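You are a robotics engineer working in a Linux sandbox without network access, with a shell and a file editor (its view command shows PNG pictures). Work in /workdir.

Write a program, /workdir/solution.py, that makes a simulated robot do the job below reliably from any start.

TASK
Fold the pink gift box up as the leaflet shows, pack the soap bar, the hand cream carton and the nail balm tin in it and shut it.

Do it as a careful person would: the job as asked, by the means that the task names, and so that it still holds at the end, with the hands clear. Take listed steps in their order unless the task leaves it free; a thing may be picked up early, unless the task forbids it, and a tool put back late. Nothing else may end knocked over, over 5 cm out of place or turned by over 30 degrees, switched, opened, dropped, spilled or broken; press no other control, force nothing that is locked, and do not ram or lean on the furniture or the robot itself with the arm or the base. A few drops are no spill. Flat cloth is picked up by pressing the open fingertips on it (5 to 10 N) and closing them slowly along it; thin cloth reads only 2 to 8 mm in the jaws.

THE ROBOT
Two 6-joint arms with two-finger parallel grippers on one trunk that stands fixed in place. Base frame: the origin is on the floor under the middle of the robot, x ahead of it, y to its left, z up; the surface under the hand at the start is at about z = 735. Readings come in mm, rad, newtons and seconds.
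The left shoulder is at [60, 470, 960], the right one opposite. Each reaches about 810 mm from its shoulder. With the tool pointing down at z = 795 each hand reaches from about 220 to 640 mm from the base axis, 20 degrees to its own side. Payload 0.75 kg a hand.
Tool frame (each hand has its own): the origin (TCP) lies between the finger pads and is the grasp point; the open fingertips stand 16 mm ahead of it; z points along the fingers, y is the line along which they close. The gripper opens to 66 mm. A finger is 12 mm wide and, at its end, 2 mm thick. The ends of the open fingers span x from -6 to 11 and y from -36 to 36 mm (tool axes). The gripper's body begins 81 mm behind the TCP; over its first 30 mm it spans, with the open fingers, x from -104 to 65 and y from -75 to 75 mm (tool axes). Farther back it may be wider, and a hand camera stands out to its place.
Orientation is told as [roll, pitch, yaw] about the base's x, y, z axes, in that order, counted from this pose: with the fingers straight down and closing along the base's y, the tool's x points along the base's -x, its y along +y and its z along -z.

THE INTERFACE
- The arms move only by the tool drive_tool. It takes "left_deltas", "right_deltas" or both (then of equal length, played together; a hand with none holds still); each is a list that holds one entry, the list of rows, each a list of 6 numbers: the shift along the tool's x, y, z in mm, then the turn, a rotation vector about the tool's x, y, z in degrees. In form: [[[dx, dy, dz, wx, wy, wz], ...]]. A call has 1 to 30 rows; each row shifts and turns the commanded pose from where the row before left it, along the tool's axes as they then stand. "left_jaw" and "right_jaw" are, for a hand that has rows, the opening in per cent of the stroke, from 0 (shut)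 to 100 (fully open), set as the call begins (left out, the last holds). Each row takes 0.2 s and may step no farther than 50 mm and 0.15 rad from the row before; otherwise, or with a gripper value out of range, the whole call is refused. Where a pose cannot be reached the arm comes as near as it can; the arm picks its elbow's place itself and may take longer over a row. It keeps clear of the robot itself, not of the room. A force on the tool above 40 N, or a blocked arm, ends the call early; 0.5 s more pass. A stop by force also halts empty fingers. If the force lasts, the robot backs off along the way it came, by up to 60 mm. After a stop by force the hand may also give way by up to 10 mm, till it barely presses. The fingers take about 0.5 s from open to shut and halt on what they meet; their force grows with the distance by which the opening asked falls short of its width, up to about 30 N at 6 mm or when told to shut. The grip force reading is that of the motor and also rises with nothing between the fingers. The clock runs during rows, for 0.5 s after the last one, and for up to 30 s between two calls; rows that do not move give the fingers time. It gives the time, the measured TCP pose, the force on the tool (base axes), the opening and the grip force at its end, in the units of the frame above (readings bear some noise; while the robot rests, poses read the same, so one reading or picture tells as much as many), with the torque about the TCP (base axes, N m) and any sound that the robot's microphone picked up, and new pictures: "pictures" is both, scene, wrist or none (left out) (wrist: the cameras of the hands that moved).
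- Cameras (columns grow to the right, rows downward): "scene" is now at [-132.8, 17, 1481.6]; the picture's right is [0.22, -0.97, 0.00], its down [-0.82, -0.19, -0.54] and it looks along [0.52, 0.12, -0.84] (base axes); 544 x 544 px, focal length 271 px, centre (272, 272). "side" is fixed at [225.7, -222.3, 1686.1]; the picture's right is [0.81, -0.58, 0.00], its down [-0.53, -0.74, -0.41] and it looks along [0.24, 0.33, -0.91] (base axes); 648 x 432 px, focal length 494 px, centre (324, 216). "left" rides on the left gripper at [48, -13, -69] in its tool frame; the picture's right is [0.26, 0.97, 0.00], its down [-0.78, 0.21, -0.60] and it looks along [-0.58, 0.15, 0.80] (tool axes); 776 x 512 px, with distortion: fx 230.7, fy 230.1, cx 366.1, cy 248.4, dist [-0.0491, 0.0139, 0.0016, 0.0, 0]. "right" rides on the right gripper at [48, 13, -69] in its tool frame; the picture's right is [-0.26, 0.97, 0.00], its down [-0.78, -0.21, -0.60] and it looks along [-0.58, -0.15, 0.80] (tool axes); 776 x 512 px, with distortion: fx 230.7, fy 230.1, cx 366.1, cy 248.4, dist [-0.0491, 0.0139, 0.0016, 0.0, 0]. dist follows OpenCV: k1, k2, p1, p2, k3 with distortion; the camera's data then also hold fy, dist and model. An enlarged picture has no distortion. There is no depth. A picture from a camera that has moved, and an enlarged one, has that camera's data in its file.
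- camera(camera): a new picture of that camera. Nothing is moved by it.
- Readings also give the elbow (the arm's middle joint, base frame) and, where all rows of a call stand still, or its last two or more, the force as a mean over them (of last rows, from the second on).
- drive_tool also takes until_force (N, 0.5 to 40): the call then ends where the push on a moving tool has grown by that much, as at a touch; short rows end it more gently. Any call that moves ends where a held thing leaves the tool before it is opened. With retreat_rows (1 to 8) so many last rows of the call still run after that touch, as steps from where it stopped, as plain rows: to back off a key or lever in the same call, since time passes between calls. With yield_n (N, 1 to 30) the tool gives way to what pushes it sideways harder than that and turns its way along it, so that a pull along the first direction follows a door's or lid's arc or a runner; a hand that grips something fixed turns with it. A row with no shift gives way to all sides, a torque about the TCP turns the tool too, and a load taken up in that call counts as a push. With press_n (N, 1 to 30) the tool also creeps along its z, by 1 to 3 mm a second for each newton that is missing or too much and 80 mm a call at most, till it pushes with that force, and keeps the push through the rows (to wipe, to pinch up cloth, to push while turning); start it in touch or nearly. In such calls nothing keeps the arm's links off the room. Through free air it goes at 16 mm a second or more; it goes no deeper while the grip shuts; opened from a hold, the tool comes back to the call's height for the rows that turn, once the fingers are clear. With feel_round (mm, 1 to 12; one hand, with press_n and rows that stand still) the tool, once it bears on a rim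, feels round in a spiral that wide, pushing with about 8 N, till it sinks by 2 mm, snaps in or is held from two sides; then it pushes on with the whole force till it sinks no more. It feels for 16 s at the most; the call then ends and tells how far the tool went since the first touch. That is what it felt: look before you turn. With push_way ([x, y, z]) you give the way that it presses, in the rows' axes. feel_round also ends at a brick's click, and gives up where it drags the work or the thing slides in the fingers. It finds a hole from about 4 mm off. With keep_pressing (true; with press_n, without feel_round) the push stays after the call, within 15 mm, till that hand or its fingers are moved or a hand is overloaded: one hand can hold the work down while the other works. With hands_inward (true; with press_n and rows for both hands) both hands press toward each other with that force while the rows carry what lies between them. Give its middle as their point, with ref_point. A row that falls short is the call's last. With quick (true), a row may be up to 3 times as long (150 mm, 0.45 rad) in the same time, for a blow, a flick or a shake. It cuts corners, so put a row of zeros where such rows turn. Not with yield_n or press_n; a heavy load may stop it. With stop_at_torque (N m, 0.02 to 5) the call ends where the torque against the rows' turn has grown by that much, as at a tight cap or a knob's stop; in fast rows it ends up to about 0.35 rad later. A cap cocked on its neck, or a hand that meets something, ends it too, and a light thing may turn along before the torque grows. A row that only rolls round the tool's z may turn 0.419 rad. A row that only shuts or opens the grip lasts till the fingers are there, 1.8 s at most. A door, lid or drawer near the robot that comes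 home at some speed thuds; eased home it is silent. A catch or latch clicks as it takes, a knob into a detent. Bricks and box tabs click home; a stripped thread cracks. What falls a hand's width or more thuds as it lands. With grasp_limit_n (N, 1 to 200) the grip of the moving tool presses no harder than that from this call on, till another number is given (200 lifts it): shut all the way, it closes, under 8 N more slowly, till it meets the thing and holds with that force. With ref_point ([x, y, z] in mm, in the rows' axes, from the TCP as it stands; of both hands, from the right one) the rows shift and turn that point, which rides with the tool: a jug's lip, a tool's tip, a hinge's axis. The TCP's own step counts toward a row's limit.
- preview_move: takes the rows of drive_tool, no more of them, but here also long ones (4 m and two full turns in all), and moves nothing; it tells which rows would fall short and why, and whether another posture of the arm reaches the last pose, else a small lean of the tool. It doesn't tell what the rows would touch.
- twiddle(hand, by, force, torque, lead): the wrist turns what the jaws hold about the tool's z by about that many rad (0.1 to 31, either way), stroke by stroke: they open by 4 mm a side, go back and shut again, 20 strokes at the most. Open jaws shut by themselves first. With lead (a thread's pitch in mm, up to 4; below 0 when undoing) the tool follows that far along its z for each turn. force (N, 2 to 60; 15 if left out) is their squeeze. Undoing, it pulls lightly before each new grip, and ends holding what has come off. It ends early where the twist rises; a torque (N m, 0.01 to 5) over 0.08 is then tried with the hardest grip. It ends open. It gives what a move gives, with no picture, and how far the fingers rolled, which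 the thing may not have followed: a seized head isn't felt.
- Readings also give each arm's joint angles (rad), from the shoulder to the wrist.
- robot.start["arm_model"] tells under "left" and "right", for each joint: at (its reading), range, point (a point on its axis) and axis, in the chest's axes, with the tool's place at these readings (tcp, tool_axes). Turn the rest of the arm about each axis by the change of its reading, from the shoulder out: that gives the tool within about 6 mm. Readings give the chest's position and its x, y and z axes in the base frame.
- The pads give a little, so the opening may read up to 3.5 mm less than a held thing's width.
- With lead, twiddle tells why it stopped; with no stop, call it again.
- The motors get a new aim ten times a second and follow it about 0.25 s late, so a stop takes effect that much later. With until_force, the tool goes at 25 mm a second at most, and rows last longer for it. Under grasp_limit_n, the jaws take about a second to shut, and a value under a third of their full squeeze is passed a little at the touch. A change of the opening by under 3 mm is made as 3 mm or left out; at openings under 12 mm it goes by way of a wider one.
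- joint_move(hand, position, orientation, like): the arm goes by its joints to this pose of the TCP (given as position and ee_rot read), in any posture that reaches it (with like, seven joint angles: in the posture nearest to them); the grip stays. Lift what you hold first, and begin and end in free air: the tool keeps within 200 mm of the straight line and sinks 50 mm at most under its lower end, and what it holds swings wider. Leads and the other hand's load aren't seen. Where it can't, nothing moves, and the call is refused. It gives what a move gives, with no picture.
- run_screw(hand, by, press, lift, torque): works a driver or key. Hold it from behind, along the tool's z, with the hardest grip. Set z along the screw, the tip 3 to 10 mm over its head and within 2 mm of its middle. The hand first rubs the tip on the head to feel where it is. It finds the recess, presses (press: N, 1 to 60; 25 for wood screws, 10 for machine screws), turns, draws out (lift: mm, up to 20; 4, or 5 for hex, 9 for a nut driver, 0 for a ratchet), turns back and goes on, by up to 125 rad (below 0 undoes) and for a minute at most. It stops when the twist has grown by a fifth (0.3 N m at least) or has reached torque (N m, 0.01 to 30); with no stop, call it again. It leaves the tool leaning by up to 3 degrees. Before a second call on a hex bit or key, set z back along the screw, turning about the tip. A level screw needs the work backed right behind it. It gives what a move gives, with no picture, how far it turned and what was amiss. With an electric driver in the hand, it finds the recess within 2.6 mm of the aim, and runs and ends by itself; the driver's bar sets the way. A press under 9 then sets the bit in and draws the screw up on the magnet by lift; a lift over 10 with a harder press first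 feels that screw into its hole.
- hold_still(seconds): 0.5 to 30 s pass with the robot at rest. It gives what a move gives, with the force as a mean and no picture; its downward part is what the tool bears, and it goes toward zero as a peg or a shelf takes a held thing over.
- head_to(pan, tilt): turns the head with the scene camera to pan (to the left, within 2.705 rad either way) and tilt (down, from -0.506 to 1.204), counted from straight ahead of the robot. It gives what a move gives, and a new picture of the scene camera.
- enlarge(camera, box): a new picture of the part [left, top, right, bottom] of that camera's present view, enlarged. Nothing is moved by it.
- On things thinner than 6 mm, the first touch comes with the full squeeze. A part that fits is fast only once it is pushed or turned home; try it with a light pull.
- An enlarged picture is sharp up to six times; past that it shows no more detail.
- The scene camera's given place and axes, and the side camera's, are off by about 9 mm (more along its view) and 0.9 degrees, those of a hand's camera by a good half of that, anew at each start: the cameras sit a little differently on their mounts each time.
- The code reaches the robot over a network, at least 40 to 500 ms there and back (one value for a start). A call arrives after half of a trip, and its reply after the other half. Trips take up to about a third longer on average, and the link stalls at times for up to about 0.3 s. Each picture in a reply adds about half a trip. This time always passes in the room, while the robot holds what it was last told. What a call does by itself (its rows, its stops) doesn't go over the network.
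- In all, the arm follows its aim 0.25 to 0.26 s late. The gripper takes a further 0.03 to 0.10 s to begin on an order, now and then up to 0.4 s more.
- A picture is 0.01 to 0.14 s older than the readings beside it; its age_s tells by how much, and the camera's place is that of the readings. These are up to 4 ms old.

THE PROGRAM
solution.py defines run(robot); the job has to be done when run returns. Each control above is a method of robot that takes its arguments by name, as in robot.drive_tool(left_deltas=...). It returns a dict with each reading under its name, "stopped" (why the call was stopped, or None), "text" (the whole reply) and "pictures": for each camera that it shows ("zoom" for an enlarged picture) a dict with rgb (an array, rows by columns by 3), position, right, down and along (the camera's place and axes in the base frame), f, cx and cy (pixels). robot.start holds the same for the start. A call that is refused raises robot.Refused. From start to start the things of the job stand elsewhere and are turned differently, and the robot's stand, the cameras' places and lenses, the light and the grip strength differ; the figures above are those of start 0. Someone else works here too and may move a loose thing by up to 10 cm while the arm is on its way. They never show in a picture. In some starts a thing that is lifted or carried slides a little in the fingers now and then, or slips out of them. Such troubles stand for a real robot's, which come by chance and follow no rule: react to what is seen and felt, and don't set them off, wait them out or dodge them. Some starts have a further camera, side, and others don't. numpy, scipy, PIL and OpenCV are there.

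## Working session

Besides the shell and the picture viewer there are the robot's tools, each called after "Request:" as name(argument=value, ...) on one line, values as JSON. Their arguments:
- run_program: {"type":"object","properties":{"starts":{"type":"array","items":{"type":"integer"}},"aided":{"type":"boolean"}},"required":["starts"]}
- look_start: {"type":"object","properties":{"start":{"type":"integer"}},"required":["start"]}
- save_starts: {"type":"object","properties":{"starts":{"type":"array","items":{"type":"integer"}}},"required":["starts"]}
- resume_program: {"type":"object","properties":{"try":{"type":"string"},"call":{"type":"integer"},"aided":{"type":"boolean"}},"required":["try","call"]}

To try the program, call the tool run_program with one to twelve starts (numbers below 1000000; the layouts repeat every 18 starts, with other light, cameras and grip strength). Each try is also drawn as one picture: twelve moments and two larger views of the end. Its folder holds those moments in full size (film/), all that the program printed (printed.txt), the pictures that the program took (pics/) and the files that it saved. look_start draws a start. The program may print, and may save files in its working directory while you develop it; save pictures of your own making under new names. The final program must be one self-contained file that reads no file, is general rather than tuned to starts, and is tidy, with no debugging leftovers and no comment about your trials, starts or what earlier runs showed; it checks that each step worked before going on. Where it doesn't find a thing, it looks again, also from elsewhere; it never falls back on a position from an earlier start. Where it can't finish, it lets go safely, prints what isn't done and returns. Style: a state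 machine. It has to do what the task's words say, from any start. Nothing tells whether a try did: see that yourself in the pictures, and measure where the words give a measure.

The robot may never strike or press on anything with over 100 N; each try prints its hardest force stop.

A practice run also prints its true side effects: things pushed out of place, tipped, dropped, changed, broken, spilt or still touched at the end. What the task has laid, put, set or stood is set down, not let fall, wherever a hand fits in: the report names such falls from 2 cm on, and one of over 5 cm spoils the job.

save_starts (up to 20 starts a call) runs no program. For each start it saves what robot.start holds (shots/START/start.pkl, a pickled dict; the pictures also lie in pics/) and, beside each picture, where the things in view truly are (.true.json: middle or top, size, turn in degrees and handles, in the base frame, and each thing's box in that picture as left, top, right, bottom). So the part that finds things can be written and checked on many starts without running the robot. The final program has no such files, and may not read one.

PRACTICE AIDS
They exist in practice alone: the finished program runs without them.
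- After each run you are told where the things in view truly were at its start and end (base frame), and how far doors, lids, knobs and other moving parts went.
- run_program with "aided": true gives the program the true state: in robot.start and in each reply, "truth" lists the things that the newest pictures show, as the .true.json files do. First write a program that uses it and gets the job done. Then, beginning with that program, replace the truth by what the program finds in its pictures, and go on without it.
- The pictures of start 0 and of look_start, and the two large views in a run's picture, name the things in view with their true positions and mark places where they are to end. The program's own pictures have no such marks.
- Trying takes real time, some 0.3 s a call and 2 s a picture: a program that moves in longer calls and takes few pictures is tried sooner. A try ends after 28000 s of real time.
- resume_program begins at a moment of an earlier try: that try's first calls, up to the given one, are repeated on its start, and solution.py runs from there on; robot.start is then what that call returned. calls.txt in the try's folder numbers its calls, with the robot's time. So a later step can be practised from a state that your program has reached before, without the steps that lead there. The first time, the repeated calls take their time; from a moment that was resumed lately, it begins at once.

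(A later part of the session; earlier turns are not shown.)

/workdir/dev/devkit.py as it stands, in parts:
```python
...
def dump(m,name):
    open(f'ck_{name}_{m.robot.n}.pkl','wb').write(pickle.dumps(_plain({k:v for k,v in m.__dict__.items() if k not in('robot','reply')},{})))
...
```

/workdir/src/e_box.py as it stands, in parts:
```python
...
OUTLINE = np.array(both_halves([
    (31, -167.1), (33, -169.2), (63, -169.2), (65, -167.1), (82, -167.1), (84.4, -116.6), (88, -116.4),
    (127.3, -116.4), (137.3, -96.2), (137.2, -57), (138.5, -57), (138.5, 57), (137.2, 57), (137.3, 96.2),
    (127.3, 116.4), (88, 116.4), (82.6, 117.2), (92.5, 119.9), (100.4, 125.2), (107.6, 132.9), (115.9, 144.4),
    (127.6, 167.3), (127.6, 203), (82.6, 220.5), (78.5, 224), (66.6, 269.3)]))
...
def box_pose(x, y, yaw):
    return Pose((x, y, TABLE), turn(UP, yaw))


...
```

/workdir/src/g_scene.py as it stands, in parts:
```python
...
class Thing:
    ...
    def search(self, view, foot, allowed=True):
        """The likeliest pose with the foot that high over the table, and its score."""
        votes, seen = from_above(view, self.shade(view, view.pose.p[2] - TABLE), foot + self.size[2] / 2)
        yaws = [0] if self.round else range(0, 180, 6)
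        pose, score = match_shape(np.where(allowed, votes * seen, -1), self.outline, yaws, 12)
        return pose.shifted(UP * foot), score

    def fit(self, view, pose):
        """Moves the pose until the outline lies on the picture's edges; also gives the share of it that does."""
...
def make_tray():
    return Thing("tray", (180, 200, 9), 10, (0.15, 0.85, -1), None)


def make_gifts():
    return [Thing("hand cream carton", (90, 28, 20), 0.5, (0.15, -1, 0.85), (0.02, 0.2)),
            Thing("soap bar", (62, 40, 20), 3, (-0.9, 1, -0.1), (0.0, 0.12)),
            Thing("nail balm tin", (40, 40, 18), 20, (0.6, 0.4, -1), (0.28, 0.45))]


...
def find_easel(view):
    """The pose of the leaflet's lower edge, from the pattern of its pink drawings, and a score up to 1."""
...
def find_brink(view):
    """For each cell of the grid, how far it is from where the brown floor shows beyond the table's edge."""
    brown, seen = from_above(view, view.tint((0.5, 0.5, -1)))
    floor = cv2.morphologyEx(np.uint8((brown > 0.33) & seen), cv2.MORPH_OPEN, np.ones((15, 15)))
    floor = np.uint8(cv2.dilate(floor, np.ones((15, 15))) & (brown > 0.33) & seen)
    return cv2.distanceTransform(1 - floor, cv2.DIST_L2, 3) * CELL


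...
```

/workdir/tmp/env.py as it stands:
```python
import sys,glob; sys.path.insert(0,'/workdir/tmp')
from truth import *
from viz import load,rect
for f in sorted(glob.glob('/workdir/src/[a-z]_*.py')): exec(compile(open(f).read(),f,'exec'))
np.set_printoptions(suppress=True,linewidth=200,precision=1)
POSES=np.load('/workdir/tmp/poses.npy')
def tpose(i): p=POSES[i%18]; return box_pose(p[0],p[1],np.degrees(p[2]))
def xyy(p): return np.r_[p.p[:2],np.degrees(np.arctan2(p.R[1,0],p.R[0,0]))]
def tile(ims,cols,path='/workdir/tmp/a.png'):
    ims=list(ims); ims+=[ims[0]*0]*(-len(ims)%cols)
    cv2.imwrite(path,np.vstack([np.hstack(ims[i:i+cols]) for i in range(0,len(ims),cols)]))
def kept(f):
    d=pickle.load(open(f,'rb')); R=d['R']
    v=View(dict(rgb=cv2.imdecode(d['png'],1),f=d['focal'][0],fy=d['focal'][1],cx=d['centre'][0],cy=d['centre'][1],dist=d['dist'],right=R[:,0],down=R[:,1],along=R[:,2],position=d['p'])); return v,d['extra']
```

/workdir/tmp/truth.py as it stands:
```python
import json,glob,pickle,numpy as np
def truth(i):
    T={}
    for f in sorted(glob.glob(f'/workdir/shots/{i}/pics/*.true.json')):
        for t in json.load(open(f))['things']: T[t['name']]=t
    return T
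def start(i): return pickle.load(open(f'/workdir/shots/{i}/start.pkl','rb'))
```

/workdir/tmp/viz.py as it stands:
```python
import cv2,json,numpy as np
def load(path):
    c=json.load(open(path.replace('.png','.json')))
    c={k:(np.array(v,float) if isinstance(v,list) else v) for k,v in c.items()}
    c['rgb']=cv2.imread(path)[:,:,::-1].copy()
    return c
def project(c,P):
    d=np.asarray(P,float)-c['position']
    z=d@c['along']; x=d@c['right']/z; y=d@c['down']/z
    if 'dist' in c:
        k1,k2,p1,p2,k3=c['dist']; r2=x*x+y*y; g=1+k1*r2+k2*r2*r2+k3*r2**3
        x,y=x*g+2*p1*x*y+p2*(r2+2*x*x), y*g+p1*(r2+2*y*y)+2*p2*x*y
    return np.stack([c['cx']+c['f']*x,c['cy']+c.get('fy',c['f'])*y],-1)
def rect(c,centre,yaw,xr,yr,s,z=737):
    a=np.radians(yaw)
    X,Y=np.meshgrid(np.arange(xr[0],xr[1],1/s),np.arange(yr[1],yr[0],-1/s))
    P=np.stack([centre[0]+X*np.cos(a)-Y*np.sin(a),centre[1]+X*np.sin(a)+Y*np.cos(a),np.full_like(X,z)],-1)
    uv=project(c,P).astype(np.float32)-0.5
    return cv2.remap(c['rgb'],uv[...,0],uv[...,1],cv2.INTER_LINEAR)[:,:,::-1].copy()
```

Request:
run_program(starts=[2,3,4,5,6,9,11,12,14,17], aided=true)

```text
start 2: the program ran to its end; ended at 122 s after 45 calls; force stops 0; side effects: none; picture: runs/044_start2/film.png
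truly, at the start (base frame, mm): pink gift box middle [312.0, 28.0, 736.0], turned -80.0 degrees; soap bar middle [482.0, -274.0, 749.0], turned 122.0 degrees; pink gift box inside top [313.0, 28.0, 737.0], turned -80.0 degrees; hand cream carton middle [402.0, -215.0, 749.0], turned -156.0 degrees; nail balm tin middle [401.0, -314.0, 748.0], turned 116.0 degrees; pink gift box back wall middle [396.0, 43.0, 736.0], turned to -0.0 degrees (shut 90.0, open 0.0); pink gift box right side middle [332.0, -82.0, 736.0], turned to -0.0 degrees (shut 90.0, open 0.0); pink gift box right back ear middle [415.0, -67.0, 736.0], turned to 0.0 degrees (shut 90.0, open 0.0); pink gift box front wall middle [227.0, 12.0, 736.0], turned to -0.0 degrees (shut 90.0, open 0.0); pink gift box lid middle [477.0, 58.0, 736.0], turned to -0.0 degrees (shut 90.0, open 0.0); pink gift box left side middle [291.0, 138.0, 736.0], turned to -0.0 degrees (shut 90.0, open 0.0); pink gift box left back ear middle [375.0, 153.0, 736.0], turned to 0.0 degrees (shut 90.0, open 0.0); pink gift box wall top middle [199.0, 7.0, 736.0], turned to -0.0 degrees (shut 90.0, open 0.0); pink gift box right front ear middle [247.0, -98.0, 736.0], turned to -0.0 degrees (shut 90.0, open 0.0); pink gift box right lid wing middle [498.0, -41.0, 736.0], turned to 0.0 degrees (shut 90.0, open 0.0); pink gift box left lid wing middle [461.0, 159.0, 736.0], turned to 0.0 degrees (shut 90.0, open 0.0)
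truly, at the end (base frame, mm): pink gift box middle [312.0, 28.0, 736.0], turned -80.0 degrees; soap bar middle [482.0, -274.0, 749.0], turned 122.0 degrees; pink gift box inside top [313.0, 28.0, 737.0], turned -80.0 degrees; hand cream carton middle [402.0, -215.0, 749.0], turned -156.0 degrees; nail balm tin middle [401.0, -314.0, 748.0], turned 116.0 degrees; gift goods tray middle [426.0, -262.0, 739.0], turned 116.0 degrees; pink gift box left back ear middle [375.0, 153.0, 736.0], turned to 0.0 degrees (shut 90.0, open 0.0); pink gift box left side middle [291.0, 138.0, 736.0], turned to -0.0 degrees (shut 90.0, open 0.0); pink gift box left lid wing middle [461.0, 159.0, 736.0], turned to 0.0 degrees (shut 90.0, open 0.0); pink gift box left front ear middle [206.0, 122.0, 736.0], turned to -0.0 degrees (shut 90.0, open 0.0); pink gift box right front ear middle [247.0, -98.0, 736.0], turned to -0.0 degrees (shut 90.0, open 0.0); pink gift box right side middle [332.0, -82.0, 736.0], turned to -0.0 degrees (shut 90.0, open 0.0)
truly, parts that move: pink gift box back wall turns from 90 (shut) to 0 (open) degrees: -0 at the start, -0 to -0 on the way, -0 at the end; pink gift box right side turns from 90 (shut) to 0 (open) degrees: -0 at the start, -0 to -0 on the way, -0 at the end; pink gift box right back ear turns from 90 (shut) to 0 (open) degrees: 0 at the start, 0 to 0 on the way, 0 at the end; pink gift box front wall turns from 90 (shut) to 0 (open) degrees: -0 at the start, -0 to -0 on the way, -0 at the end; pink gift box lid turns from 90 (shut) to 0 (open) degrees: -0 at the start, -0 to -0 on the way, -0 at the end; pink gift box left side turns from 90 (shut) to 0 (open) degrees: -0 at the start, -0 to -0 on the way, -0 at the end; pink gift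 box left back ear turns from 90 (shut) to 0 (open) degrees: 0 at the start, 0 to 0 on the way, 0 at the end; pink gift box wall top turns from 90 (shut) to 0 (open) degrees: -0 at the start, -0 to -0 on the way, -0 at the end

start 3: the program ran to its end; ended at 107 s after 45 calls; force stops 0; side effects: none; picture: runs/044_start3/film.png
truly, at the start (base frame, mm): pink gift box middle [337.0, 20.0, 736.0], turned -51.0 degrees; soap bar middle [641.0, -215.0, 749.0], turned 122.0 degrees; pink gift box inside top [338.0, 20.0, 737.0], turned -51.0 degrees; hand cream carton middle [562.0, -156.0, 749.0], turned -156.0 degrees; nail balm tin middle [561.0, -255.0, 748.0], turned 116.0 degrees; pink gift box back wall middle [404.0, 73.0, 736.0], turned to -0.0 degrees (shut 90.0, open 0.0); pink gift box left side middle [267.0, 107.0, 736.0], turned to -0.0 degrees (shut 90.0, open 0.0); pink gift box left back ear middle [334.0, 160.0, 736.0], turned to 0.0 degrees (shut 90.0, open 0.0); pink gift box front wall middle [270.0, -34.0, 736.0], turned to -0.0 degrees (shut 90.0, open 0.0); pink gift box lid middle [468.0, 124.0, 736.0], turned to -0.0 degrees (shut 90.0, open 0.0); pink gift box right side middle [407.0, -68.0, 736.0], turned to -0.0 degrees (shut 90.0, open 0.0); pink gift box right back ear middle [473.0, -14.0, 736.0], turned to 0.0 degrees (shut 90.0, open 0.0); pink gift box left front ear middle [200.0, 53.0, 736.0], turned to -0.0 degrees (shut 90.0, open 0.0); pink gift box wall top middle [248.0, -52.0, 736.0], turned to -0.0 degrees (shut 90.0, open 0.0); pink gift box left lid wing middle [407.0, 206.0, 736.0], turned to 0.0 degrees (shut 90.0, open 0.0); pink gift box inner wall middle [226.0, -69.0, 736.0],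 turned to -0.0 degrees (shut 90.0, open 0.0)
truly, at the end (base frame, mm): pink gift box middle [337.0, 20.0, 736.0], turned -51.0 degrees; soap bar middle [641.0, -215.0, 749.0], turned 122.0 degrees; pink gift box inside top [338.0, 20.0, 737.0], turned -51.0 degrees; hand cream carton middle [562.0, -156.0, 749.0], turned -156.0 degrees; nail balm tin middle [561.0, -255.0, 748.0], turned 116.0 degrees; pink gift box left lid wing middle [407.0, 206.0, 736.0], turned to 0.0 degrees (shut 90.0, open 0.0); pink gift box left back ear middle [334.0, 160.0, 736.0], turned to 0.0 degrees (shut 90.0, open 0.0); pink gift box right front ear middle [340.0, -122.0, 736.0], turned to -0.0 degrees (shut 90.0, open 0.0); gift box leaflet middle [677.0, 320.0, 868.0], turned -53.0 degrees; pink gift box lid flap middle [529.0, 173.0, 736.0], turned to -0.0 degrees (shut 90.0, open 0.0); gift goods tray middle [585.0, -202.0, 739.0], turned 116.0 degrees; pink gift box left side middle [267.0, 107.0, 736.0], turned to -0.0 degrees (shut 90.0, open 0.0); pink gift box lid middle [468.0, 124.0, 736.0], turned to -0.0 degrees (shut 90.0, open 0.0); pink gift box right side middle [407.0, -68.0, 736.0], turned to -0.0 degrees (shut 90.0, open 0.0); pink gift box back wall middle [404.0, 73.0, 736.0], turned to -0.0 degrees (shut 90.0, open 0.0); pink gift box inner wall middle [226.0, -69.0, 736.0], turned to -0.0 degrees (shut 90.0, open 0.0)
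truly, parts that move: pink gift box back wall turns from 90 (shut) to 0 (open) degrees: -0 at the start, -0 to -0 on the way, -0 at the end; pink gift box left side turns from 90 (shut) to 0 (open) degrees: -0 at the start, -0 to -0 on the way, -0 at the end; pink gift box left back ear turns from 90 (shut) to 0 (open) degrees: 0 at the start, 0 to 0 on the way, 0 at the end; pink gift box front wall turns from 90 (shut) to 0 (open) degrees: -0 at the start, -0 to -0 on the way, -0 at the end; pink gift box lid turns from 90 (shut) to 0 (open) degrees: -0 at the start, -0 to -0 on the way, -0 at the end; pink gift box right side turns from 90 (shut) to 0 (open) degrees: -0 at the start, -0 to -0 on the way, -0 at the end; pink gift box right back ear turns from 90 (shut) to 0 (open) degrees: 0 at the start, 0 to 0 on the way, 0 at the end; pink gift box left front ear turns from 90 (shut) to 0 (open) degrees: -0 at the start, -0 to -0 on the way, -0 at the end

start 4: the program ran to its end; ended at 104 s after 45 calls; force stops 0; side effects: none; picture: runs/044_start4/film.png
truly, at the start (base frame, mm): pink gift box middle [326.0, 67.0, 736.0], turned -54.0 degrees; soap bar middle [514.0, -48.0, 750.0], turned -150.0 degrees; pink gift box inside top [327.0, 68.0, 737.0], turned -54.0 degrees; hand cream carton middle [452.0, -125.0, 750.0], turned -68.0 degrees; nail balm tin middle [551.0, -129.0, 749.0], turned -156.0 degrees; pink gift box right front ear middle [321.0, -74.0, 736.0], turned to 0.1 degrees (shut 90.0, open 0.0); pink gift box back wall middle [396.0, 117.0, 736.0], turned to -0.0 degrees (shut 90.0, open 0.0); pink gift box left side middle [261.0, 158.0, 736.0], turned to 0.0 degrees (shut 90.0, open 0.0); pink gift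 box left back ear middle [330.0, 208.0, 736.0], turned to 0.0 degrees (shut 90.0, open 0.0); pink gift box front wall middle [256.0, 17.0, 736.0], turned to -0.0 degrees (shut 90.0, open 0.0); pink gift box right side middle [391.0, -24.0, 736.0], turned to -0.1 degrees (shut 90.0, open 0.0); pink gift box lid middle [462.0, 165.0, 736.0], turned to 0.0 degrees (shut 90.0, open 0.0); pink gift box wall top middle [233.0, 1.0, 736.0], turned to 0.0 degrees (shut 90.0, open 0.0); pink gift box left front ear middle [191.0, 108.0, 736.0], turned to 0.0 degrees (shut 90.0, open 0.0); pink gift box right back ear middle [460.0, 26.0, 736.0], turned to 0.0 degrees (shut 90.0, open 0.0); pink gift box inner wall middle [211.0, -15.0, 736.0], turned to 0.0 degrees (shut 90.0, open 0.0)
truly, at the end (base frame, mm): pink gift box middle [326.0, 67.0, 736.0], turned -54.0 degrees; soap bar middle [514.0, -48.0, 750.0], turned -150.0 degrees; pink gift box inside top [327.0, 68.0, 737.0], turned -54.0 degrees; hand cream carton middle [452.0, -125.0, 750.0], turned -68.0 degrees; nail balm tin middle [551.0, -129.0, 749.0], turned -156.0 degrees; pink gift box left lid wing middle [406.0, 250.0, 736.0], turned to 0.0 degrees (shut 90.0, open 0.0); pink gift box left back ear middle [330.0, 208.0, 736.0], turned to 0.0 degrees (shut 90.0, open 0.0); pink gift box left side middle [261.0, 158.0, 736.0], turned to 0.0 degrees (shut 90.0, open 0.0); gift box leaflet middle [669.0, 375.0, 868.0], turned -61.0 degrees; pink gift box lid flap middle [526.0, 211.0, 736.0], turned to -0.0 degrees (shut 90.0, open 0.0); pink gift box lid middle [462.0, 165.0, 736.0], turned to 0.0 degrees (shut 90.0, open 0.0); pink gift box back wall middle [396.0, 117.0, 736.0], turned to -0.0 degrees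 (shut 90.0, open 0.0); pink gift box left front ear middle [191.0, 108.0, 736.0], turned to 0.0 degrees (shut 90.0, open 0.0); pink gift box right front ear middle [321.0, -74.0, 736.0], turned to 0.1 degrees (shut 90.0, open 0.0); gift goods tray middle [500.0, -103.0, 741.0], turned -156.0 degrees
truly, parts that move: pink gift box right front ear turns from 90 (shut) to 0 (open) degrees: 0.1 at the start, 0.1 to 0.1 on the way, 0.1 at the end; pink gift box back wall turns from 90 (shut) to 0 (open) degrees: -0 at the start, -0 to -0 on the way, -0 at the end; pink gift box left side turns from 90 (shut) to 0 (open) degrees: 0 at the start, 0 to 0 on the way, 0 at the end; pink gift box left back ear turns from 90 (shut) to 0 (open) degrees: 0 at the start, 0 to 0 on the way, 0 at the end; pink gift box front wall turns from 90 (shut) to 0 (open) degrees: -0 at the start, -0 to -0 on the way, -0 at the end; pink gift box right side turns from 90 (shut) to 0 (open) degrees: -0.1 at the start, -0.1 to -0.1 on the way, -0.1 at the end; pink gift box lid turns from 90 (shut) to 0 (open) degrees: 0 at the start, 0 to 0 on the way, 0 at the end; pink gift box wall top turns from 90 (shut) to 0 (open) degrees: 0 at the start, 0 to 0 on the way, 0 at the end

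start 5: the program ran to its end; ended at 110 s after 45 calls; force stops 0; side effects: none; picture: runs/044_start5/film.png
truly, at the start (base frame, mm): pink gift box middle [344.0, 34.0, 736.0], turned -71.0 degrees; soap bar middle [568.0, -235.0, 749.0], turned 152.0 degrees; pink gift box inside top [345.0, 34.0, 737.0], turned -71.0 degrees; hand cream carton middle [470.0, -223.0, 749.0], turned -126.0 degrees; nail balm tin middle [517.0, -309.0, 748.0], turned 146.0 degrees; gift goods tray middle [513.0, -252.0, 739.0], turned 146.0 degrees; pink gift box back wall middle [425.0, 62.0, 736.0], turned to -0.0 degrees (shut 90.0, open 0.0); pink gift box front wall middle [263.0, 6.0, 736.0], turned to -0.0 degrees (shut 90.0, open 0.0); pink gift box left side middle [307.0, 140.0, 736.0], turned to -0.0 degrees (shut 90.0, open 0.0); pink gift box wall top middle [236.0, -4.0, 736.0], turned to -0.0 degrees (shut 90.0, open 0.0); pink gift box left back ear middle [387.0, 167.0, 736.0], turned to 0.0 degrees (shut 90.0, open 0.0); pink gift box right side middle [380.0, -72.0, 736.0], turned to -0.0 degrees (shut 90.0, open 0.0); pink gift box left front ear middle [225.0, 111.0, 736.0], turned to -0.0 degrees (shut 90.0, open 0.0); pink gift box right back ear middle [460.0, -44.0, 736.0], turned to 0.0 degrees (shut 90.0, open 0.0); pink gift box inner wall middle [209.0, -13.0, 736.0], turned to -0.0 degrees (shut 90.0, open 0.0); pink gift box right front ear middle [298.0, -100.0, 736.0], turned to -0.0 degrees (shut 90.0, open 0.0)
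truly, at the end (base frame, mm): pink gift box middle [344.0, 34.0, 736.0], turned -71.0 degrees; soap bar middle [568.0, -235.0, 749.0], turned 152.0 degrees; pink gift box inside top [345.0, 34.0, 737.0], turned -71.0 degrees; hand cream carton middle [470.0, -223.0, 749.0], turned -126.0 degrees; nail balm tin middle [517.0, -309.0, 748.0], turned 146.0 degrees; gift goods tray middle [513.0, -252.0, 739.0], turned 146.0 degrees; pink gift box left back ear middle [387.0, 167.0, 736.0], turned to 0.0 degrees (shut 90.0, open 0.0); pink gift box left lid wing middle [472.0, 186.0, 736.0], turned to 0.0 degrees (shut 90.0, open 0.0); pink gift box left side middle [307.0, 140.0, 736.0], turned to -0.0 degrees (shut 90.0, open 0.0); pink gift box left front ear middle [225.0, 111.0, 736.0], turned to -0.0 degrees (shut 90.0, open 0.0); pink gift box right front ear middle [298.0, -100.0, 736.0], turned to -0.0 degrees (shut 90.0, open 0.0); pink gift box right side middle [380.0, -72.0, 736.0], turned to -0.0 degrees (shut 90.0, open 0.0)
truly, parts that move: pink gift box back wall turns from 90 (shut) to 0 (open) degrees: -0 at the start, -0 to -0 on the way, -0 at the end; pink gift box front wall turns from 90 (shut) to 0 (open) degrees: -0 at the start, -0 to -0 on the way, -0 at the end; pink gift box left side turns from 90 (shut) to 0 (open) degrees: -0 at the start, -0 to -0 on the way, -0 at the end; pink gift box wall top turns from 90 (shut) to 0 (open) degrees: -0 at the start, -0 to -0 on the way, -0 at the end; pink gift box left back ear turns from 90 (shut) to 0 (open) degrees: 0 at the start, 0 to 0 on the way, 0 at the end; pink gift box right side turns from 90 (shut) to 0 (open) degrees: -0 at the start, -0 to -0 on the way, -0 at the end; pink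 gift box left front ear turns from 90 (shut) to 0 (open) degrees: -0 at the start, -0 to -0 on the way, -0 at the end; pink gift box right back ear turns from 90 (shut) to 0 (open) degrees: 0 at the start, 0 to 0 on the way, 0 at the end

start 6: the program ran to its end; ended at 106 s after 45 calls; force stops 0; side effects: none; picture: runs/044_start6/film.png
truly, at the start (base frame, mm): pink gift box middle [333.0, 71.0, 736.0], turned -55.0 degrees; soap bar middle [610.0, -45.0, 749.0], turned -149.0 degrees; pink gift box inside top [334.0, 72.0, 737.0], turned -55.0 degrees; hand cream carton middle [549.0, -123.0, 749.0], turned -67.0 degrees; nail balm tin middle [648.0, -127.0, 748.0], turned -155.0 degrees; pink gift box left back ear middle [339.0, 211.0, 736.0], turned to 0.0 degrees (shut 90.0, open 0.0); pink gift box back wall middle [404.0, 120.0, 736.0], turned to -0.0 degrees (shut 90.0, open 0.0); pink gift box left lid wing middle [415.0, 252.0, 736.0], turned to 0.0 degrees (shut 90.0, open 0.0); pink gift box lid middle [471.0, 167.0, 736.0], turned to -0.0 degrees (shut 90.0, open 0.0); pink gift box left side middle [269.0, 163.0, 736.0], turned to -0.0 degrees (shut 90.0, open 0.0); pink gift box right front ear middle [327.0, -70.0, 736.0], turned to -0.0 degrees (shut 90.0, open 0.0); pink gift box lid flap middle [535.0, 212.0, 736.0], turned to -0.0 degrees (shut 90.0, open 0.0); pink gift box right back ear middle [467.0, 28.0, 736.0], turned to 0.0 degrees (shut 90.0, open 0.0); pink gift box right side middle [398.0, -21.0, 736.0], turned to -0.0 degrees (shut 90.0, open 0.0); pink gift box right lid wing middle [532.0, 86.0, 736.0], turned to 0.0 degrees (shut 90.0, open 0.0); pink gift box left front ear middle [199.0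, 113.0, 736.0], turned to -0.0 degrees (shut 90.0, open 0.0)
truly, at the end (base frame, mm): pink gift box middle [333.0, 71.0, 736.0], turned -55.0 degrees; soap bar middle [610.0, -45.0, 749.0], turned -149.0 degrees; pink gift box inside top [334.0, 72.0, 737.0], turned -55.0 degrees; hand cream carton middle [549.0, -123.0, 749.0], turned -67.0 degrees; nail balm tin middle [648.0, -127.0, 748.0], turned -155.0 degrees; pink gift box left lid wing middle [415.0, 252.0, 736.0], turned to 0.0 degrees (shut 90.0, open 0.0); pink gift box left back ear middle [339.0, 211.0, 736.0], turned to 0.0 degrees (shut 90.0, open 0.0); pink gift box left side middle [269.0, 163.0, 736.0], turned to -0.0 degrees (shut 90.0, open 0.0); pink gift box lid middle [471.0, 167.0, 736.0], turned to -0.0 degrees (shut 90.0, open 0.0); pink gift box lid flap middle [535.0, 212.0, 736.0], turned to -0.0 degrees (shut 90.0, open 0.0); pink gift box back wall middle [404.0, 120.0, 736.0], turned to -0.0 degrees (shut 90.0, open 0.0); pink gift box left front ear middle [199.0, 113.0, 736.0], turned to -0.0 degrees (shut 90.0, open 0.0); gift box leaflet middle [711.0, 312.0, 868.0], turned -50.0 degrees; pink gift box right front ear middle [327.0, -70.0, 736.0], turned to -0.0 degrees (shut 90.0, open 0.0)
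truly, parts that move: pink gift box left back ear turns from 90 (shut) to 0 (open) degrees: 0 at the start, 0 to 0 on the way, 0 at the end; pink gift box back wall turns from 90 (shut) to 0 (open) degrees: -0 at the start, -0 to -0 on the way, -0 at the end; pink gift box left lid wing turns from 90 (shut) to 0 (open) degrees: 0 at the start, 0 to 0 on the way, 0 at the end; pink gift box lid turns from 90 (shut) to 0 (open) degrees: -0 at the start, -0 to -0 on the way, -0 at the end; pink gift box left side turns from 90 (shut) to 0 (open) degrees: -0 at the start, -0 to -0 on the way, -0 at the end; pink gift box right front ear turns from 90 (shut) to 0 (open) degrees: -0 at the start, -0 to -0 on the way, -0 at the end; pink gift box lid flap turns from 90 (shut) to 0 (open) degrees: -0 at the start, -0 to -0 on the way, -0 at the end; pink gift box right back ear turns from 90 (shut) to 0 (open) degrees: 0 at the start, 0 to 0 on the way, 0 at the end

start 9: the program ran to its end; ended at 107 s after 45 calls; force stops 0; side effects: none; picture: runs/044_start9/film.png
truly, at the start (base frame, mm): pink gift box middle [354.0, 65.0, 736.0], turned -58.0 degrees; soap bar middle [428.0, -264.0, 749.0], turned -79.0 degrees; pink gift box inside top [355.0, 66.0, 737.0], turned -58.0 degrees; hand cream carton middle [480.0, -347.0, 749.0], turned 3.0 degrees; nail balm tin middle [518.0, -256.0, 748.0], turned -85.0 degrees; gift goods tray middle [476.0, -296.0, 739.0], turned -85.0 degrees; pink gift box right side middle [414.0, -30.0, 736.0], turned to -0.0 degrees (shut 90.0, open 0.0); pink gift box front wall middle [281.0, 20.0, 736.0], turned to -0.0 degrees (shut 90.0, open 0.0); pink gift box right front ear middle [340.0, -76.0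, 736.0], turned to -0.0 degrees (shut 90.0, open 0.0); pink gift box wall top middle [257.0, 4.0, 736.0], turned to -0.0 degrees (shut 90.0, open 0.0); pink gift box inner wall middle [234.0, -10.0, 736.0], turned to -0.0 degrees (shut 90.0, open 0.0); pink gift box back wall middle [427.0, 111.0, 736.0], turned to -0.0 degrees (shut 90.0, open 0.0); pink gift box right back ear middle [485.0, 16.0, 736.0], turned to 0.0 degrees (shut 90.0, open 0.0); pink gift box left side middle [294.0, 160.0, 736.0], turned to -0.0 degrees (shut 90.0, open 0.0); pink gift box left front ear middle [221.0, 114.0, 736.0], turned to -0.0 degrees (shut 90.0, open 0.0); pink gift box left back ear middle [367.0, 205.0, 736.0], turned to 0.0 degrees (shut 90.0, open 0.0)
truly, at the end (base frame, mm): pink gift box middle [354.0, 65.0, 736.0], turned -58.0 degrees; soap bar middle [428.0, -264.0, 749.0], turned -79.0 degrees; pink gift box inside top [355.0, 66.0, 737.0], turned -58.0 degrees; hand cream carton middle [480.0, -347.0, 749.0], turned 3.0 degrees; nail balm tin middle [518.0, -256.0, 748.0], turned -85.0 degrees; gift goods tray middle [476.0, -296.0, 739.0], turned -85.0 degrees; pink gift box left lid wing middle [445.0, 242.0, 736.0], turned to 0.0 degrees (shut 90.0, open 0.0); pink gift box left back ear middle [367.0, 205.0, 736.0], turned to 0.0 degrees (shut 90.0, open 0.0); pink gift box left side middle [294.0, 160.0, 736.0], turned to -0.0 degrees (shut 90.0, open 0.0); pink gift box lid middle [496.0, 154.0, 736.0], turned to -0.0 degrees (shut 90.0, open 0.0); pink gift box left front ear middle [221.0, 114.0, 736.0], turned to -0.0 degrees (shut 90.0, open 0.0); pink gift box back wall middle [427.0, 111.0, 736.0], turned to -0.0 degrees (shut 90.0, open 0.0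); pink gift box lid flap middle [562.0, 196.0, 736.0], turned to -0.0 degrees (shut 90.0, open 0.0); pink gift box right front ear middle [340.0, -76.0, 736.0], turned to -0.0 degrees (shut 90.0, open 0.0)
truly, parts that move: pink gift box right side turns from 90 (shut) to 0 (open) degrees: -0 at the start, -0 to -0 on the way, -0 at the end; pink gift box front wall turns from 90 (shut) to 0 (open) degrees: -0 at the start, -0 to -0 on the way, -0 at the end; pink gift box right front ear turns from 90 (shut) to 0 (open) degrees: -0 at the start, -0 to -0 on the way, -0 at the end; pink gift box wall top turns from 90 (shut) to 0 (open) degrees: -0 at the start, -0 to -0 on the way, -0 at the end; pink gift box inner wall turns from 90 (shut) to 0 (open) degrees: -0 at the start, -0 to -0 on the way, -0 at the end; pink gift box back wall turns from 90 (shut) to 0 (open) degrees: -0 at the start, -0 to -0 on the way, -0 at the end; pink gift box right back ear turns from 90 (shut) to 0 (open) degrees: 0 at the start, 0 to 0 on the way, 0 at the end; pink gift box left side turns from 90 (shut) to 0 (open) degrees: -0 at the start, -0 to -0 on the way, -0 at the end

start 11: the program ran to its end; ended at 117 s after 45 calls; force stops 0; side effects: none; picture: runs/044_start11/film.png
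truly, at the start (base frame, mm): pink gift box middle [337.0, 142.0, 736.0], turned -26.0 degrees; soap bar middle [591.0, -142.0, 749.0], turned 114.0 degrees; pink gift box inside top [338.0, 144.0, 737.0], turned -26.0 degrees; hand cream carton middle [521.0, -73.0, 749.0], turned -164.0 degrees; nail balm tin middle [506.0, -171.0, 748.0], turned 108.0 degrees; pink gift box back wall middle [374.0, 220.0, 736.0], turned to -0.0 degrees (shut 90.0, open 0.0); pink gift box right back ear middle [475.0, 170.0, 736.0], turned to 0.0 degrees (shut 90.0, open 0.0); pink gift box right side middle [438.0, 94.0, 736.0], turned to -0.0 degrees (shut 90.0, open 0.0); pink gift box lid middle [410.0, 293.0, 736.0], turned to -0.0 degrees (shut 90.0, open 0.0); pink gift box front wall middle [300.0, 65.0, 736.0], turned to -0.0 degrees (shut 90.0, open 0.0); pink gift box left back ear middle [274.0, 268.0, 736.0], turned to 0.0 degrees (shut 90.0, open 0.0); pink gift box left side middle [236.0, 191.0, 736.0], turned to -0.0 degrees (shut 90.0, open 0.0); pink gift box right lid wing middle [503.0, 252.0, 736.0], turned to 0.0 degrees (shut 90.0, open 0.0); pink gift box right front ear middle [400.0, 16.0, 736.0], turned to -0.0 degrees (shut 90.0, open 0.0); pink gift box wall top middle [287.0, 40.0, 736.0], turned to -0.0 degrees (shut 90.0, open 0.0); pink gift box left lid wing middle [320.0, 341.0, 736.0], turned to 0.0 degrees (shut 90.0, open 0.0)
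truly, at the end (base frame, mm): pink gift box middle [337.0, 142.0, 736.0], turned -26.0 degrees; soap bar middle [591.0, -142.0, 749.0], turned 114.0 degrees; pink gift box inside top [338.0, 144.0, 737.0], turned -26.0 degrees; hand cream carton middle [521.0, -73.0, 749.0], turned -164.0 degrees; nail balm tin middle [506.0, -171.0, 748.0], turned 108.0 degrees; pink gift box left lid wing middle [320.0, 341.0, 736.0], turned to 0.0 degrees (shut 90.0, open 0.0); pink gift box lid flap middle [444.0, 363.0, 736.0], turned to -0.0 degrees (shut 90.0, open 0.0); pink gift box lid middle [410.0, 293.0, 736.0], turned to -0.0 degrees (shut 90.0, open 0.0); pink gift box left back ear middle [274.0, 268.0, 736.0], turned to 0.0 degrees (shut 90.0, open 0.0); pink gift box back wall middle [374.0, 220.0, 736.0], turned to -0.0 degrees (shut 90.0, open 0.0); pink gift box right lid wing middle [503.0, 252.0, 736.0], turned to 0.0 degrees (shut 90.0, open 0.0); pink gift box left side middle [236.0, 191.0, 736.0], turned to -0.0 degrees (shut 90.0, open 0.0); gift box leaflet middle [655.0, 396.0, 868.0], turned -45.0 degrees; pink gift box right back ear middle [475.0, 170.0, 736.0], turned to 0.0 degrees (shut 90.0, open 0.0); pink gift box left front ear middle [199.0, 113.0, 736.0], turned to -0.0 degrees (shut 90.0, open 0.0); pink gift box right side middle [438.0, 94.0, 736.0], turned to -0.0 degrees (shut 90.0, open 0.0)
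truly, parts that move: pink gift box back wall turns from 90 (shut) to 0 (open) degrees: -0 at the start, -0 to -0 on the way, -0 at the end; pink gift box right back ear turns from 90 (shut) to 0 (open) degrees: 0 at the start, 0 to 0 on the way, 0 at the end; pink gift box right side turns from 90 (shut) to 0 (open) degrees: -0 at the start, -0 to -0 on the way, -0 at the end; pink gift box lid turns from 90 (shut) to 0 (open) degrees: -0 at the start, -0 to -0 on the way, -0 at the end; pink gift box front wall turns from 90 (shut) to 0 (open) degrees: -0 at the start, -0 to -0 on the way, -0 at the end; pink gift box left back ear turns from 90 (shut) to 0 (open) degrees: 0 at the start, 0 to 0 on the way, 0 at the end; pink gift box left side turns from 90 (shut) to 0 (open) degrees: -0 at the start, -0 to -0 on the way, -0 at the end; pink gift box right lid wing turns from 90 (shut) to 0 (open) degrees: 0 at the start, 0 to 0 on the way, 0 at the end

start 12: the program ran to its end; ended at 110 s after 45 calls; force stops 0; side effects: none; picture: runs/044_start12/film.png
truly, at the start (base frame, mm): pink gift box middle [261.0, 170.0, 736.0], turned -49.0 degrees; soap bar middle [578.0, 22.0, 749.0], turned -160.0 degrees; pink gift box inside top [262.0, 171.0, 737.0], turned -49.0 degrees; hand cream carton middle [503.0, -43.0, 749.0], turned -78.0 degrees; nail balm tin middle [599.0, -66.0, 748.0], turned -166.0 degrees; pink gift box right back ear middle [399.0, 142.0, 736.0], turned to 0.0 degrees (shut 90.0, open 0.0); pink gift box back wall middle [326.0, 227.0, 736.0], turned to -0.0 degrees (shut 90.0, open 0.0); pink gift box right lid wing middle [457.0, 206.0, 736.0], turned to 0.0 degrees (shut 90.0, open 0.0); pink gift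 box right side middle [335.0, 86.0, 736.0], turned to -0.0 degrees (shut 90.0, open 0.0); pink gift box lid middle [387.0, 281.0, 736.0], turned to -0.0 degrees (shut 90.0, open 0.0); pink gift box lid flap middle [446.0, 332.0, 736.0], turned to -0.0 degrees (shut 90.0, open 0.0); pink gift box right front ear middle [270.0, 29.0, 736.0], turned to -0.0 degrees (shut 90.0, open 0.0); pink gift box left back ear middle [252.0, 310.0, 736.0], turned to 0.0 degrees (shut 90.0, open 0.0); pink gift box front wall middle [197.0, 114.0, 736.0], turned to -0.0 degrees (shut 90.0, open 0.0); pink gift box left lid wing middle [323.0, 359.0, 736.0], turned to 0.0 degrees (shut 90.0, open 0.0); pink gift box left side middle [187.0, 254.0, 736.0], turned to -0.0 degrees (shut 90.0, open 0.0)
truly, at the end (base frame, mm): pink gift box middle [261.0, 170.0, 736.0], turned -49.0 degrees; soap bar middle [578.0, 22.0, 749.0], turned -160.0 degrees; pink gift box inside top [262.0, 171.0, 737.0], turned -49.0 degrees; hand cream carton middle [503.0, -43.0, 749.0], turned -78.0 degrees; nail balm tin middle [599.0, -66.0, 748.0], turned -166.0 degrees; pink gift box left lid wing middle [323.0, 359.0, 736.0], turned to 0.0 degrees (shut 90.0, open 0.0); pink gift box left back ear middle [252.0, 310.0, 736.0], turned to 0.0 degrees (shut 90.0, open 0.0); pink gift box lid flap middle [446.0, 332.0, 736.0], turned to -0.0 degrees (shut 90.0, open 0.0); pink gift box lid middle [387.0, 281.0, 736.0], turned to -0.0 degrees (shut 90.0, open 0.0); pink gift box back wall middle [326.0, 227.0, 736.0], turned to -0.0 degrees (shut 90.0, open 0.0); gift box leaflet middle [613.0, 417.0, 868.0], turned -52.0 degrees; pink gift box left side middle [187.0, 254.0, 736.0], turned to -0.0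 degrees (shut 90.0, open 0.0); pink gift box right lid wing middle [457.0, 206.0, 736.0], turned to 0.0 degrees (shut 90.0, open 0.0); pink gift box right back ear middle [399.0, 142.0, 736.0], turned to 0.0 degrees (shut 90.0, open 0.0); pink gift box front wall middle [197.0, 114.0, 736.0], turned to -0.0 degrees (shut 90.0, open 0.0); pink gift box right side middle [335.0, 86.0, 736.0], turned to -0.0 degrees (shut 90.0, open 0.0)
truly, parts that move: pink gift box right back ear turns from 90 (shut) to 0 (open) degrees: 0 at the start, 0 to 0 on the way, 0 at the end; pink gift box back wall turns from 90 (shut) to 0 (open) degrees: -0 at the start, -0 to -0 on the way, -0 at the end; pink gift box right lid wing turns from 90 (shut) to 0 (open) degrees: 0 at the start, 0 to 0 on the way, 0 at the end; pink gift box right side turns from 90 (shut) to 0 (open) degrees: -0 at the start, -0 to -0 on the way, -0 at the end; pink gift box lid turns from 90 (shut) to 0 (open) degrees: -0 at the start, -0 to -0 on the way, -0 at the end; pink gift box lid flap turns from 90 (shut) to 0 (open) degrees: -0 at the start, -0 to -0 on the way, -0 at the end; pink gift box right front ear turns from 90 (shut) to 0 (open) degrees: -0 at the start, -0 to -0 on the way, -0 at the end; pink gift box left back ear turns from 90 (shut) to 0 (open) degrees: 0 at the start, 0 to 0 on the way, 0 at the end

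start 14: the program ran to its end; ended at 119 s after 46 calls; force stops 0; side effects: none; picture: runs/044_start14/film.png
truly, at the start (base frame, mm): pink gift box middle [280.0, -8.0, 736.0], turned -104.0 degrees; soap bar middle [442.0, -280.0, 749.0], turned 176.0 degrees; pink gift box inside top [281.0, -9.0, 737.0], turned -104.0 degrees; hand cream carton middle [348.0, -310.0, 749.0], turned -102.0 degrees; nail balm tin middle [427.0, -369.0, 748.0], turned 170.0 degrees; pink gift box back wall middle [363.0, -29.0, 736.0], turned to -0.0 degrees (shut 90.0, open 0.0); pink gift box left back ear middle [389.0, 80.0, 736.0], turned to 0.0 degrees (shut 90.0, open 0.0); pink gift box lid middle [443.0, -49.0, 736.0], turned to -0.0 degrees (shut 90.0, open 0.0); pink gift box left side middle [307.0, 100.0, 736.0], turned to -0.0 degrees (shut 90.0, open 0.0); pink gift box left lid wing middle [470.0, 50.0, 736.0], turned to 0.0 degrees (shut 90.0, open 0.0); pink gift box right back ear middle [336.0, -137.0, 736.0], turned to 0.0 degrees (shut 90.0, open 0.0); pink gift box right side middle [253.0, -117.0, 736.0], turned to -0.0 degrees (shut 90.0, open 0.0); pink gift box front wall middle [197.0, 12.0, 736.0], turned to -0.0 degrees (shut 90.0, open 0.0); pink gift box right lid wing middle [422.0, -148.0, 736.0], turned to 0.0 degrees (shut 90.0, open 0.0); pink gift box lid flap middle [518.0, -67.0, 736.0], turned to -0.0 degrees (shut 90.0, open 0.0); pink gift box left front ear middle [223.0, 121.0, 736.0], turned to -0.0 degrees (shut 90.0, open 0.0)
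truly, at the end (base frame, mm): pink gift box middle [280.0, -8.0, 736.0], turned -104.0 degrees; soap bar middle [442.0, -280.0, 749.0], turned 176.0 degrees; pink gift box inside top [281.0, -9.0, 737.0], turned -104.0 degrees; hand cream carton middle [348.0, -310.0, 749.0], turned -102.0 degrees; nail balm tin middle [427.0, -369.0, 748.0], turned 170.0 degrees; gift goods tray middle [399.0, -318.0, 739.0], turned 170.0 degrees; pink gift box right back ear middle [336.0, -137.0, 736.0], turned to 0.0 degrees (shut 90.0, open 0.0); pink gift box right lid wing middle [422.0, -148.0, 736.0], turned to 0.0 degrees (shut 90.0, open 0.0); pink gift box right side middle [253.0, -117.0, 736.0], turned to -0.0 degrees (shut 90.0, open 0.0); pink gift box left front ear middle [223.0, 121.0, 736.0], turned to -0.0 degrees (shut 90.0, open 0.0); pink gift box left side middle [307.0, 100.0, 736.0], turned to -0.0 degrees (shut 90.0, open 0.0); pink gift box left back ear middle [389.0, 80.0, 736.0], turned to 0.0 degrees (shut 90.0, open 0.0); pink gift box right front ear middle [169.0, -96.0, 736.0], turned to -0.0 degrees (shut 90.0, open 0.0)
truly, parts that move: pink gift box back wall turns from 90 (shut) to 0 (open) degrees: -0 at the start, -0 to -0 on the way, -0 at the end; pink gift box left back ear turns from 90 (shut) to 0 (open) degrees: 0 at the start, 0 to 0 on the way, 0 at the end; pink gift box lid turns from 90 (shut) to 0 (open) degrees: -0 at the start, -0 to -0 on the way, -0 at the end; pink gift box left side turns from 90 (shut) to 0 (open) degrees: -0 at the start, -0 to -0 on the way, -0 at the end; pink gift box left lid wing turns from 90 (shut) to 0 (open) degrees: 0 at the start, 0 to 0 on the way, 0 at the end; pink gift box right back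 ear turns from 90 (shut) to 0 (open) degrees: 0 at the start, 0 to 0 on the way, 0 at the end; pink gift box right side turns from 90 (shut) to 0 (open) degrees: -0 at the start, -0 to -0 on the way, -0 at the end; pink gift box front wall turns from 90 (shut) to 0 (open) degrees: -0 at the start, -0 to -0 on the way, -0 at the end

start 17: the program ran to its end; ended at 113 s after 45 calls; force stops 0; side effects: none; picture: runs/044_start17/film.png
truly, at the start (base frame, mm): pink gift box middle [334.0, 167.0, 736.0], turned -51.0 degrees; soap bar middle [587.0, -135.0, 749.0], turned 80.0 degrees; pink gift box inside top [335.0, 168.0, 737.0], turned -51.0 degrees; hand cream carton middle [569.0, -38.0, 749.0], turned 162.0 degrees; nail balm tin middle [501.0, -110.0, 748.0], turned 74.0 degrees; pink gift box front wall middle [268.0, 113.0, 736.0], turned to -0.0 degrees (shut 90.0, open 0.0); pink gift box left side middle [264.0, 254.0, 736.0], turned to -0.0 degrees (shut 90.0, open 0.0); pink gift box wall top middle [246.0, 95.0, 736.0], turned to -0.0 degrees (shut 90.0, open 0.0); pink gift box back wall middle [401.0, 221.0, 736.0], turned to -0.0 degrees (shut 90.0, open 0.0); pink gift box left front ear middle [197.0, 199.0, 736.0], turned to -0.0 degrees (shut 90.0, open 0.0); pink gift box inner wall middle [224.0, 78.0, 736.0], turned to -0.0 degrees (shut 90.0, open 0.0); pink gift box left back ear middle [330.0, 307.0, 736.0], turned to 0.0 degrees (shut 90.0, open 0.0); pink gift box right side middle [405.0, 80.0, 736.0], turned to -0.0 degrees (shut 90.0, open 0.0); pink gift box right front ear middle [337.0, 26.0, 736.0], turned to -0.0 degrees (shut 90.0, open 0.0); pink gift box right back ear middle [471.0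, 133.0, 736.0], turned to 0.0 degrees (shut 90.0, open 0.0); pink gift box lid middle [465.0, 272.0, 736.0], turned to -0.0 degrees (shut 90.0, open 0.0)
truly, at the end (base frame, mm): pink gift box middle [334.0, 167.0, 736.0], turned -51.0 degrees; soap bar middle [587.0, -135.0, 749.0], turned 80.0 degrees; pink gift box inside top [335.0, 168.0, 737.0], turned -51.0 degrees; hand cream carton middle [569.0, -38.0, 749.0], turned 162.0 degrees; nail balm tin middle [501.0, -110.0, 748.0], turned 74.0 degrees; pink gift box left lid wing middle [404.0, 353.0, 736.0], turned to 0.0 degrees (shut 90.0, open 0.0); pink gift box left back ear middle [330.0, 307.0, 736.0], turned to 0.0 degrees (shut 90.0, open 0.0); pink gift box left side middle [264.0, 254.0, 736.0], turned to -0.0 degrees (shut 90.0, open 0.0); pink gift box lid middle [465.0, 272.0, 736.0], turned to -0.0 degrees (shut 90.0, open 0.0); pink gift box back wall middle [401.0, 221.0, 736.0], turned to -0.0 degrees (shut 90.0, open 0.0); gift box leaflet middle [622.0, 389.0, 868.0], turned -51.0 degrees; pink gift box lid flap middle [526.0, 321.0, 736.0], turned to -0.0 degrees (shut 90.0, open 0.0); pink gift box left front ear middle [197.0, 199.0, 736.0], turned to -0.0 degrees (shut 90.0, open 0.0); pink gift box right lid wing middle [531.0, 195.0, 736.0], turned to 0.0 degrees (shut 90.0, open 0.0); pink gift box front wall middle [268.0, 113.0, 736.0], turned to -0.0 degrees (shut 90.0, open 0.0); pink gift box right back ear middle [471.0, 133.0, 736.0], turned to 0.0 degrees (shut 90.0, open 0.0)
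truly, parts that move: pink gift box front wall turns from 90 (shut) to 0 (open) degrees: -0 at the start, -0 to -0 on the way, -0 at the end; pink gift box left side turns from 90 (shut) to 0 (open) degrees: -0 at the start, -0 to -0 on the way, -0 at the end; pink gift box wall top turns from 90 (shut) to 0 (open) degrees: -0 at the start, -0 to -0 on the way, -0 at the end; pink gift box back wall turns from 90 (shut) to 0 (open) degrees: -0 at the start, -0 to -0 on the way, -0 at the end; pink gift box left front ear turns from 90 (shut) to 0 (open) degrees: -0 at the start, -0 to -0 on the way, -0 at the end; pink gift box inner wall turns from 90 (shut) to 0 (open) degrees: -0 at the start, -0 to -0 on the way, -0 at the end; pink gift box left back ear turns from 90 (shut) to 0 (open) degrees: 0 at the start, 0 to 0 on the way, 0 at the end; pink gift box right side turns from 90 (shut) to 0 (open) degrees: -0 at the start, -0 to -0 on the way, -0 at the end
```

```bash
cd /workdir && for d in runs/044_*; do echo $d $(grep -E '^\[[0-9]+(, [0-9]+)?\]' $d/out.txt | tr -d '\n ' ) ; tail -3 $d/out.txt | sed -n '1p;3p' | cut -c1-150; done; cd tmp; cat > lay3.py <<'E'
from env import *
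L={}; ims=[]
for s in range(18):
    d=sorted(glob.glob(f'../runs/04[14]_start{s}'))[-1]
    v,T=kept(d+'/wide.pkl'); z,_=kept(d+'/tray.pkl')
    e,q=find_easel(v); brink=find_brink(v); things={}
    for g in make_gifts()+[make_tray()]:
        p,sc=g.search(z,4*(g.name!='tray'),brink>0); g.pose,sh=g.fit(z,p); things[g.name]=np.r_[xyy(g.pose)]
        if sh<0.8: print(s,g.name,sc,sh)
    L[s]=dict(box=xyy(tpose(s)),easel=xyy(e),brink=brink,things=things)
pickle.dump(L,open('layouts.pkl','wb'))
E
cat >> env.py <<'E'
def draw_layout(l,polys=(),tag=''):
    b=l['brink']; im=np.where(b[...,None]>0,255,(120,170,220)).astype(np.uint8)[::-1,::-1]; im=cv2.resize(im,None,fx=1.2,fy=1.2,interpolation=0).copy()
    def px(P): P=np.asarray(P); return np.c_[(800-P[:,1])*0.3,(1000-P[:,0])*0.3].astype(np.int32)
    def poly(P,c): cv2.polylines(im,[px(P)],True,c,1)
    poly([(190,-700),(190,700)],(0,0,0)); poly(box_pose(*l['box'])(np.c_[OUTLINE,0*OUTLINE[:,0]]),(0,0,255))
    poly(box_pose(*l['easel'])([(-210,0,0),(210,0,0),(210,193,0),(-210,193,0)]),(90,90,90))
    for g in make_gifts()+[make_tray()]: poly(box_pose(*l['things'][g.name])(g.corners[:20]),(0,140,0))
    for P,c in polys: poly(P,c)
    for y in (-200,0,200,400): cv2.circle(im,tuple(px([(190,y)])[0]),2+2*(y==0),(0,0,0),-1)
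    im=im[60:275,45:375].copy(); cv2.putText(im,str(tag),(300,15),0,0.5,(255,0,0),1); im[0]=im[:,0]=0; return im
E
python3 lay3.py; cat > t3.py <<'E'
from env import *
L=pickle.load(open('layouts.pkl','rb')); tile([draw_layout(L[s],tag=s) for s in range(18)],4)
E
python3 t3.py
```

```text
runs/044_start11 [172,173][105,105][171,171][102,102][58,58][119,119][223,223][186,186][161,161][106,106][94,94][142,142][253,253]
cal right [1.  0.2 0.1] [1.2 1.1 1.1 1.1 0.7 1.1 0.4 2.1 1.5 1.2 0.8]
True [336.8 143.3 -26. ] [20.9 -7.2 -2.8] [ 0.2  0.8 -0.6]
runs/044_start12 [69,15][11,7][128,128][48,0][101,101][98,98][180,180][166,166][92,92][116,116][71,71][120,120][218,218]
cal right [-0.4  0.3 -0.6] [1.  0.8 1.  1.4 0.8 1.8 0.8 0.9 0.8 0.7]
True [254.9 169.7 -49.1] [ 3.  13.7  6.4] [-0.6  0.5 -0.7]
runs/044_start14 [182,182][134,134][166,166][120,120][90,90][172,172][184,184][116,116][107,107][132,132][79,79][57,57][225,225]
[57, 57]
True [ 279.5   -7.9 -103.7] [4.6 1.6 9.8] [0.1 1.6 0.5]
runs/044_start17 [191,191][103,103][162,162][122,122][90,90][120,120][222,222][133,133][108,108][96,96][75,75][126,126][255,255]
cal right [ 1.1 -2.1 -1.9] [1.1 0.6 0.8 1.1 1.7 0.8 0.5 1.6 1.4 0.9 2.  1.1]
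True [330.2 164.9 -50.9] [-9.8 -2.5 17.9] [-0.   0.1 -0. ]
runs/044_start2 [207,207][116,116][170,170][144,144][99,99][155,155][192,192][119,119][81,80][100,100][86,86][100,100][240,240]
cal right [ 1.  -1.6  0.9] [1.3 1.1 1.4 0.6 1.1 0.8 1.2 0.7 0.7 0.7 0.9 0.6]
True [304.9  29.6 -79.7] [16.5  2.7 -3.5] [-1.   0.8 -0.3]
runs/044_start3 [187,187][125,125][167,167][104,104][72,72][130,130][202,202][133,133][112,112][94,94][80,81][106,106][256,256]
cal right [0.6 0.4 0.8] [0.6 0.6 0.5 0.5 1.2 0.6 1.  0.8 0.7 0.9 2.1 0.7]
True [328.6  13.4 -51.8] [-6.6  8.7 15.9] [ 0.6 -0.3 -0.4]
runs/044_start4 [157,157][103,103][164,164][90,90][90,90][112,111][192,192][159,159][110,110][74,74][66,66][120,123][239,239]
cal right [-0.  -0.6  0.4] [0.4 0.9 0.5 0.7 1.  1.7 0.6 1.1 0.4 0.3 1.4 0.4]
True [324.6  67.8 -54.3] [10.7 10.7 -5.5] [-0.1  0.4  0.6]
runs/044_start5 [168,168][114,114][157,157][121,121][62,62][135,135][212,212][118,118][107,107][95,95][86,86][108,108][256,256]
cal right [ 1.3 -2.   0.9] [1.  0.5 1.1 0.9 0.8 0.5 1.1 0.7 0.9 0.8 1.6 0.6]
True [341.5  31.5 -71.6] [  7.9  -6.4 -16.1] [0.2 0.1 0.4]
runs/044_start6 [167,167][121,121][159,159][101,101][69,69][123,123][207,207][162,162][97,97][91,91][88,45][114,114][258,258]
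cal right [ 0.3 -1.   0.6] [1.5 0.4 0.9 0.9 1.5 0.6 0.7 0.9 0.7 1.  1.2 0.9]
True [332.4  68.7 -55.3] [-2.  12.4  8.1] [-0.1  0.9  0.5]
runs/044_start9 [203,203][125,125][152,152][130,130][102,102][125,125][208,208][159,159][96,96][100,100][83,84][110,110][262,262]
cal right [ 0.1 -0.9  1.5] [0.9 0.5 1.4 0.6 1.4 0.6 1.2 1.1 1.4 1.  1.9 0.9]
True [354.4  63.8 -57.7] [-0.2 -3.7  5.2] [-0.8 -1.4  0.7]
0 tray 0.69445616 0.75
2 soap bar 0.8628569 0.5625
3 hand cream carton 0.76240706 0.7375
3 soap bar 0.82871544 0.75
4 soap bar 0.8736619 0.6875
6 soap bar 0.87205803 0.625
9 soap bar 0.86240023 0.625
11 soap bar 0.838401 0.65
12 soap bar 0.82695657 0.725
14 soap bar 0.8159831 0.7375
16 soap bar 0.84583616 0.5875
```

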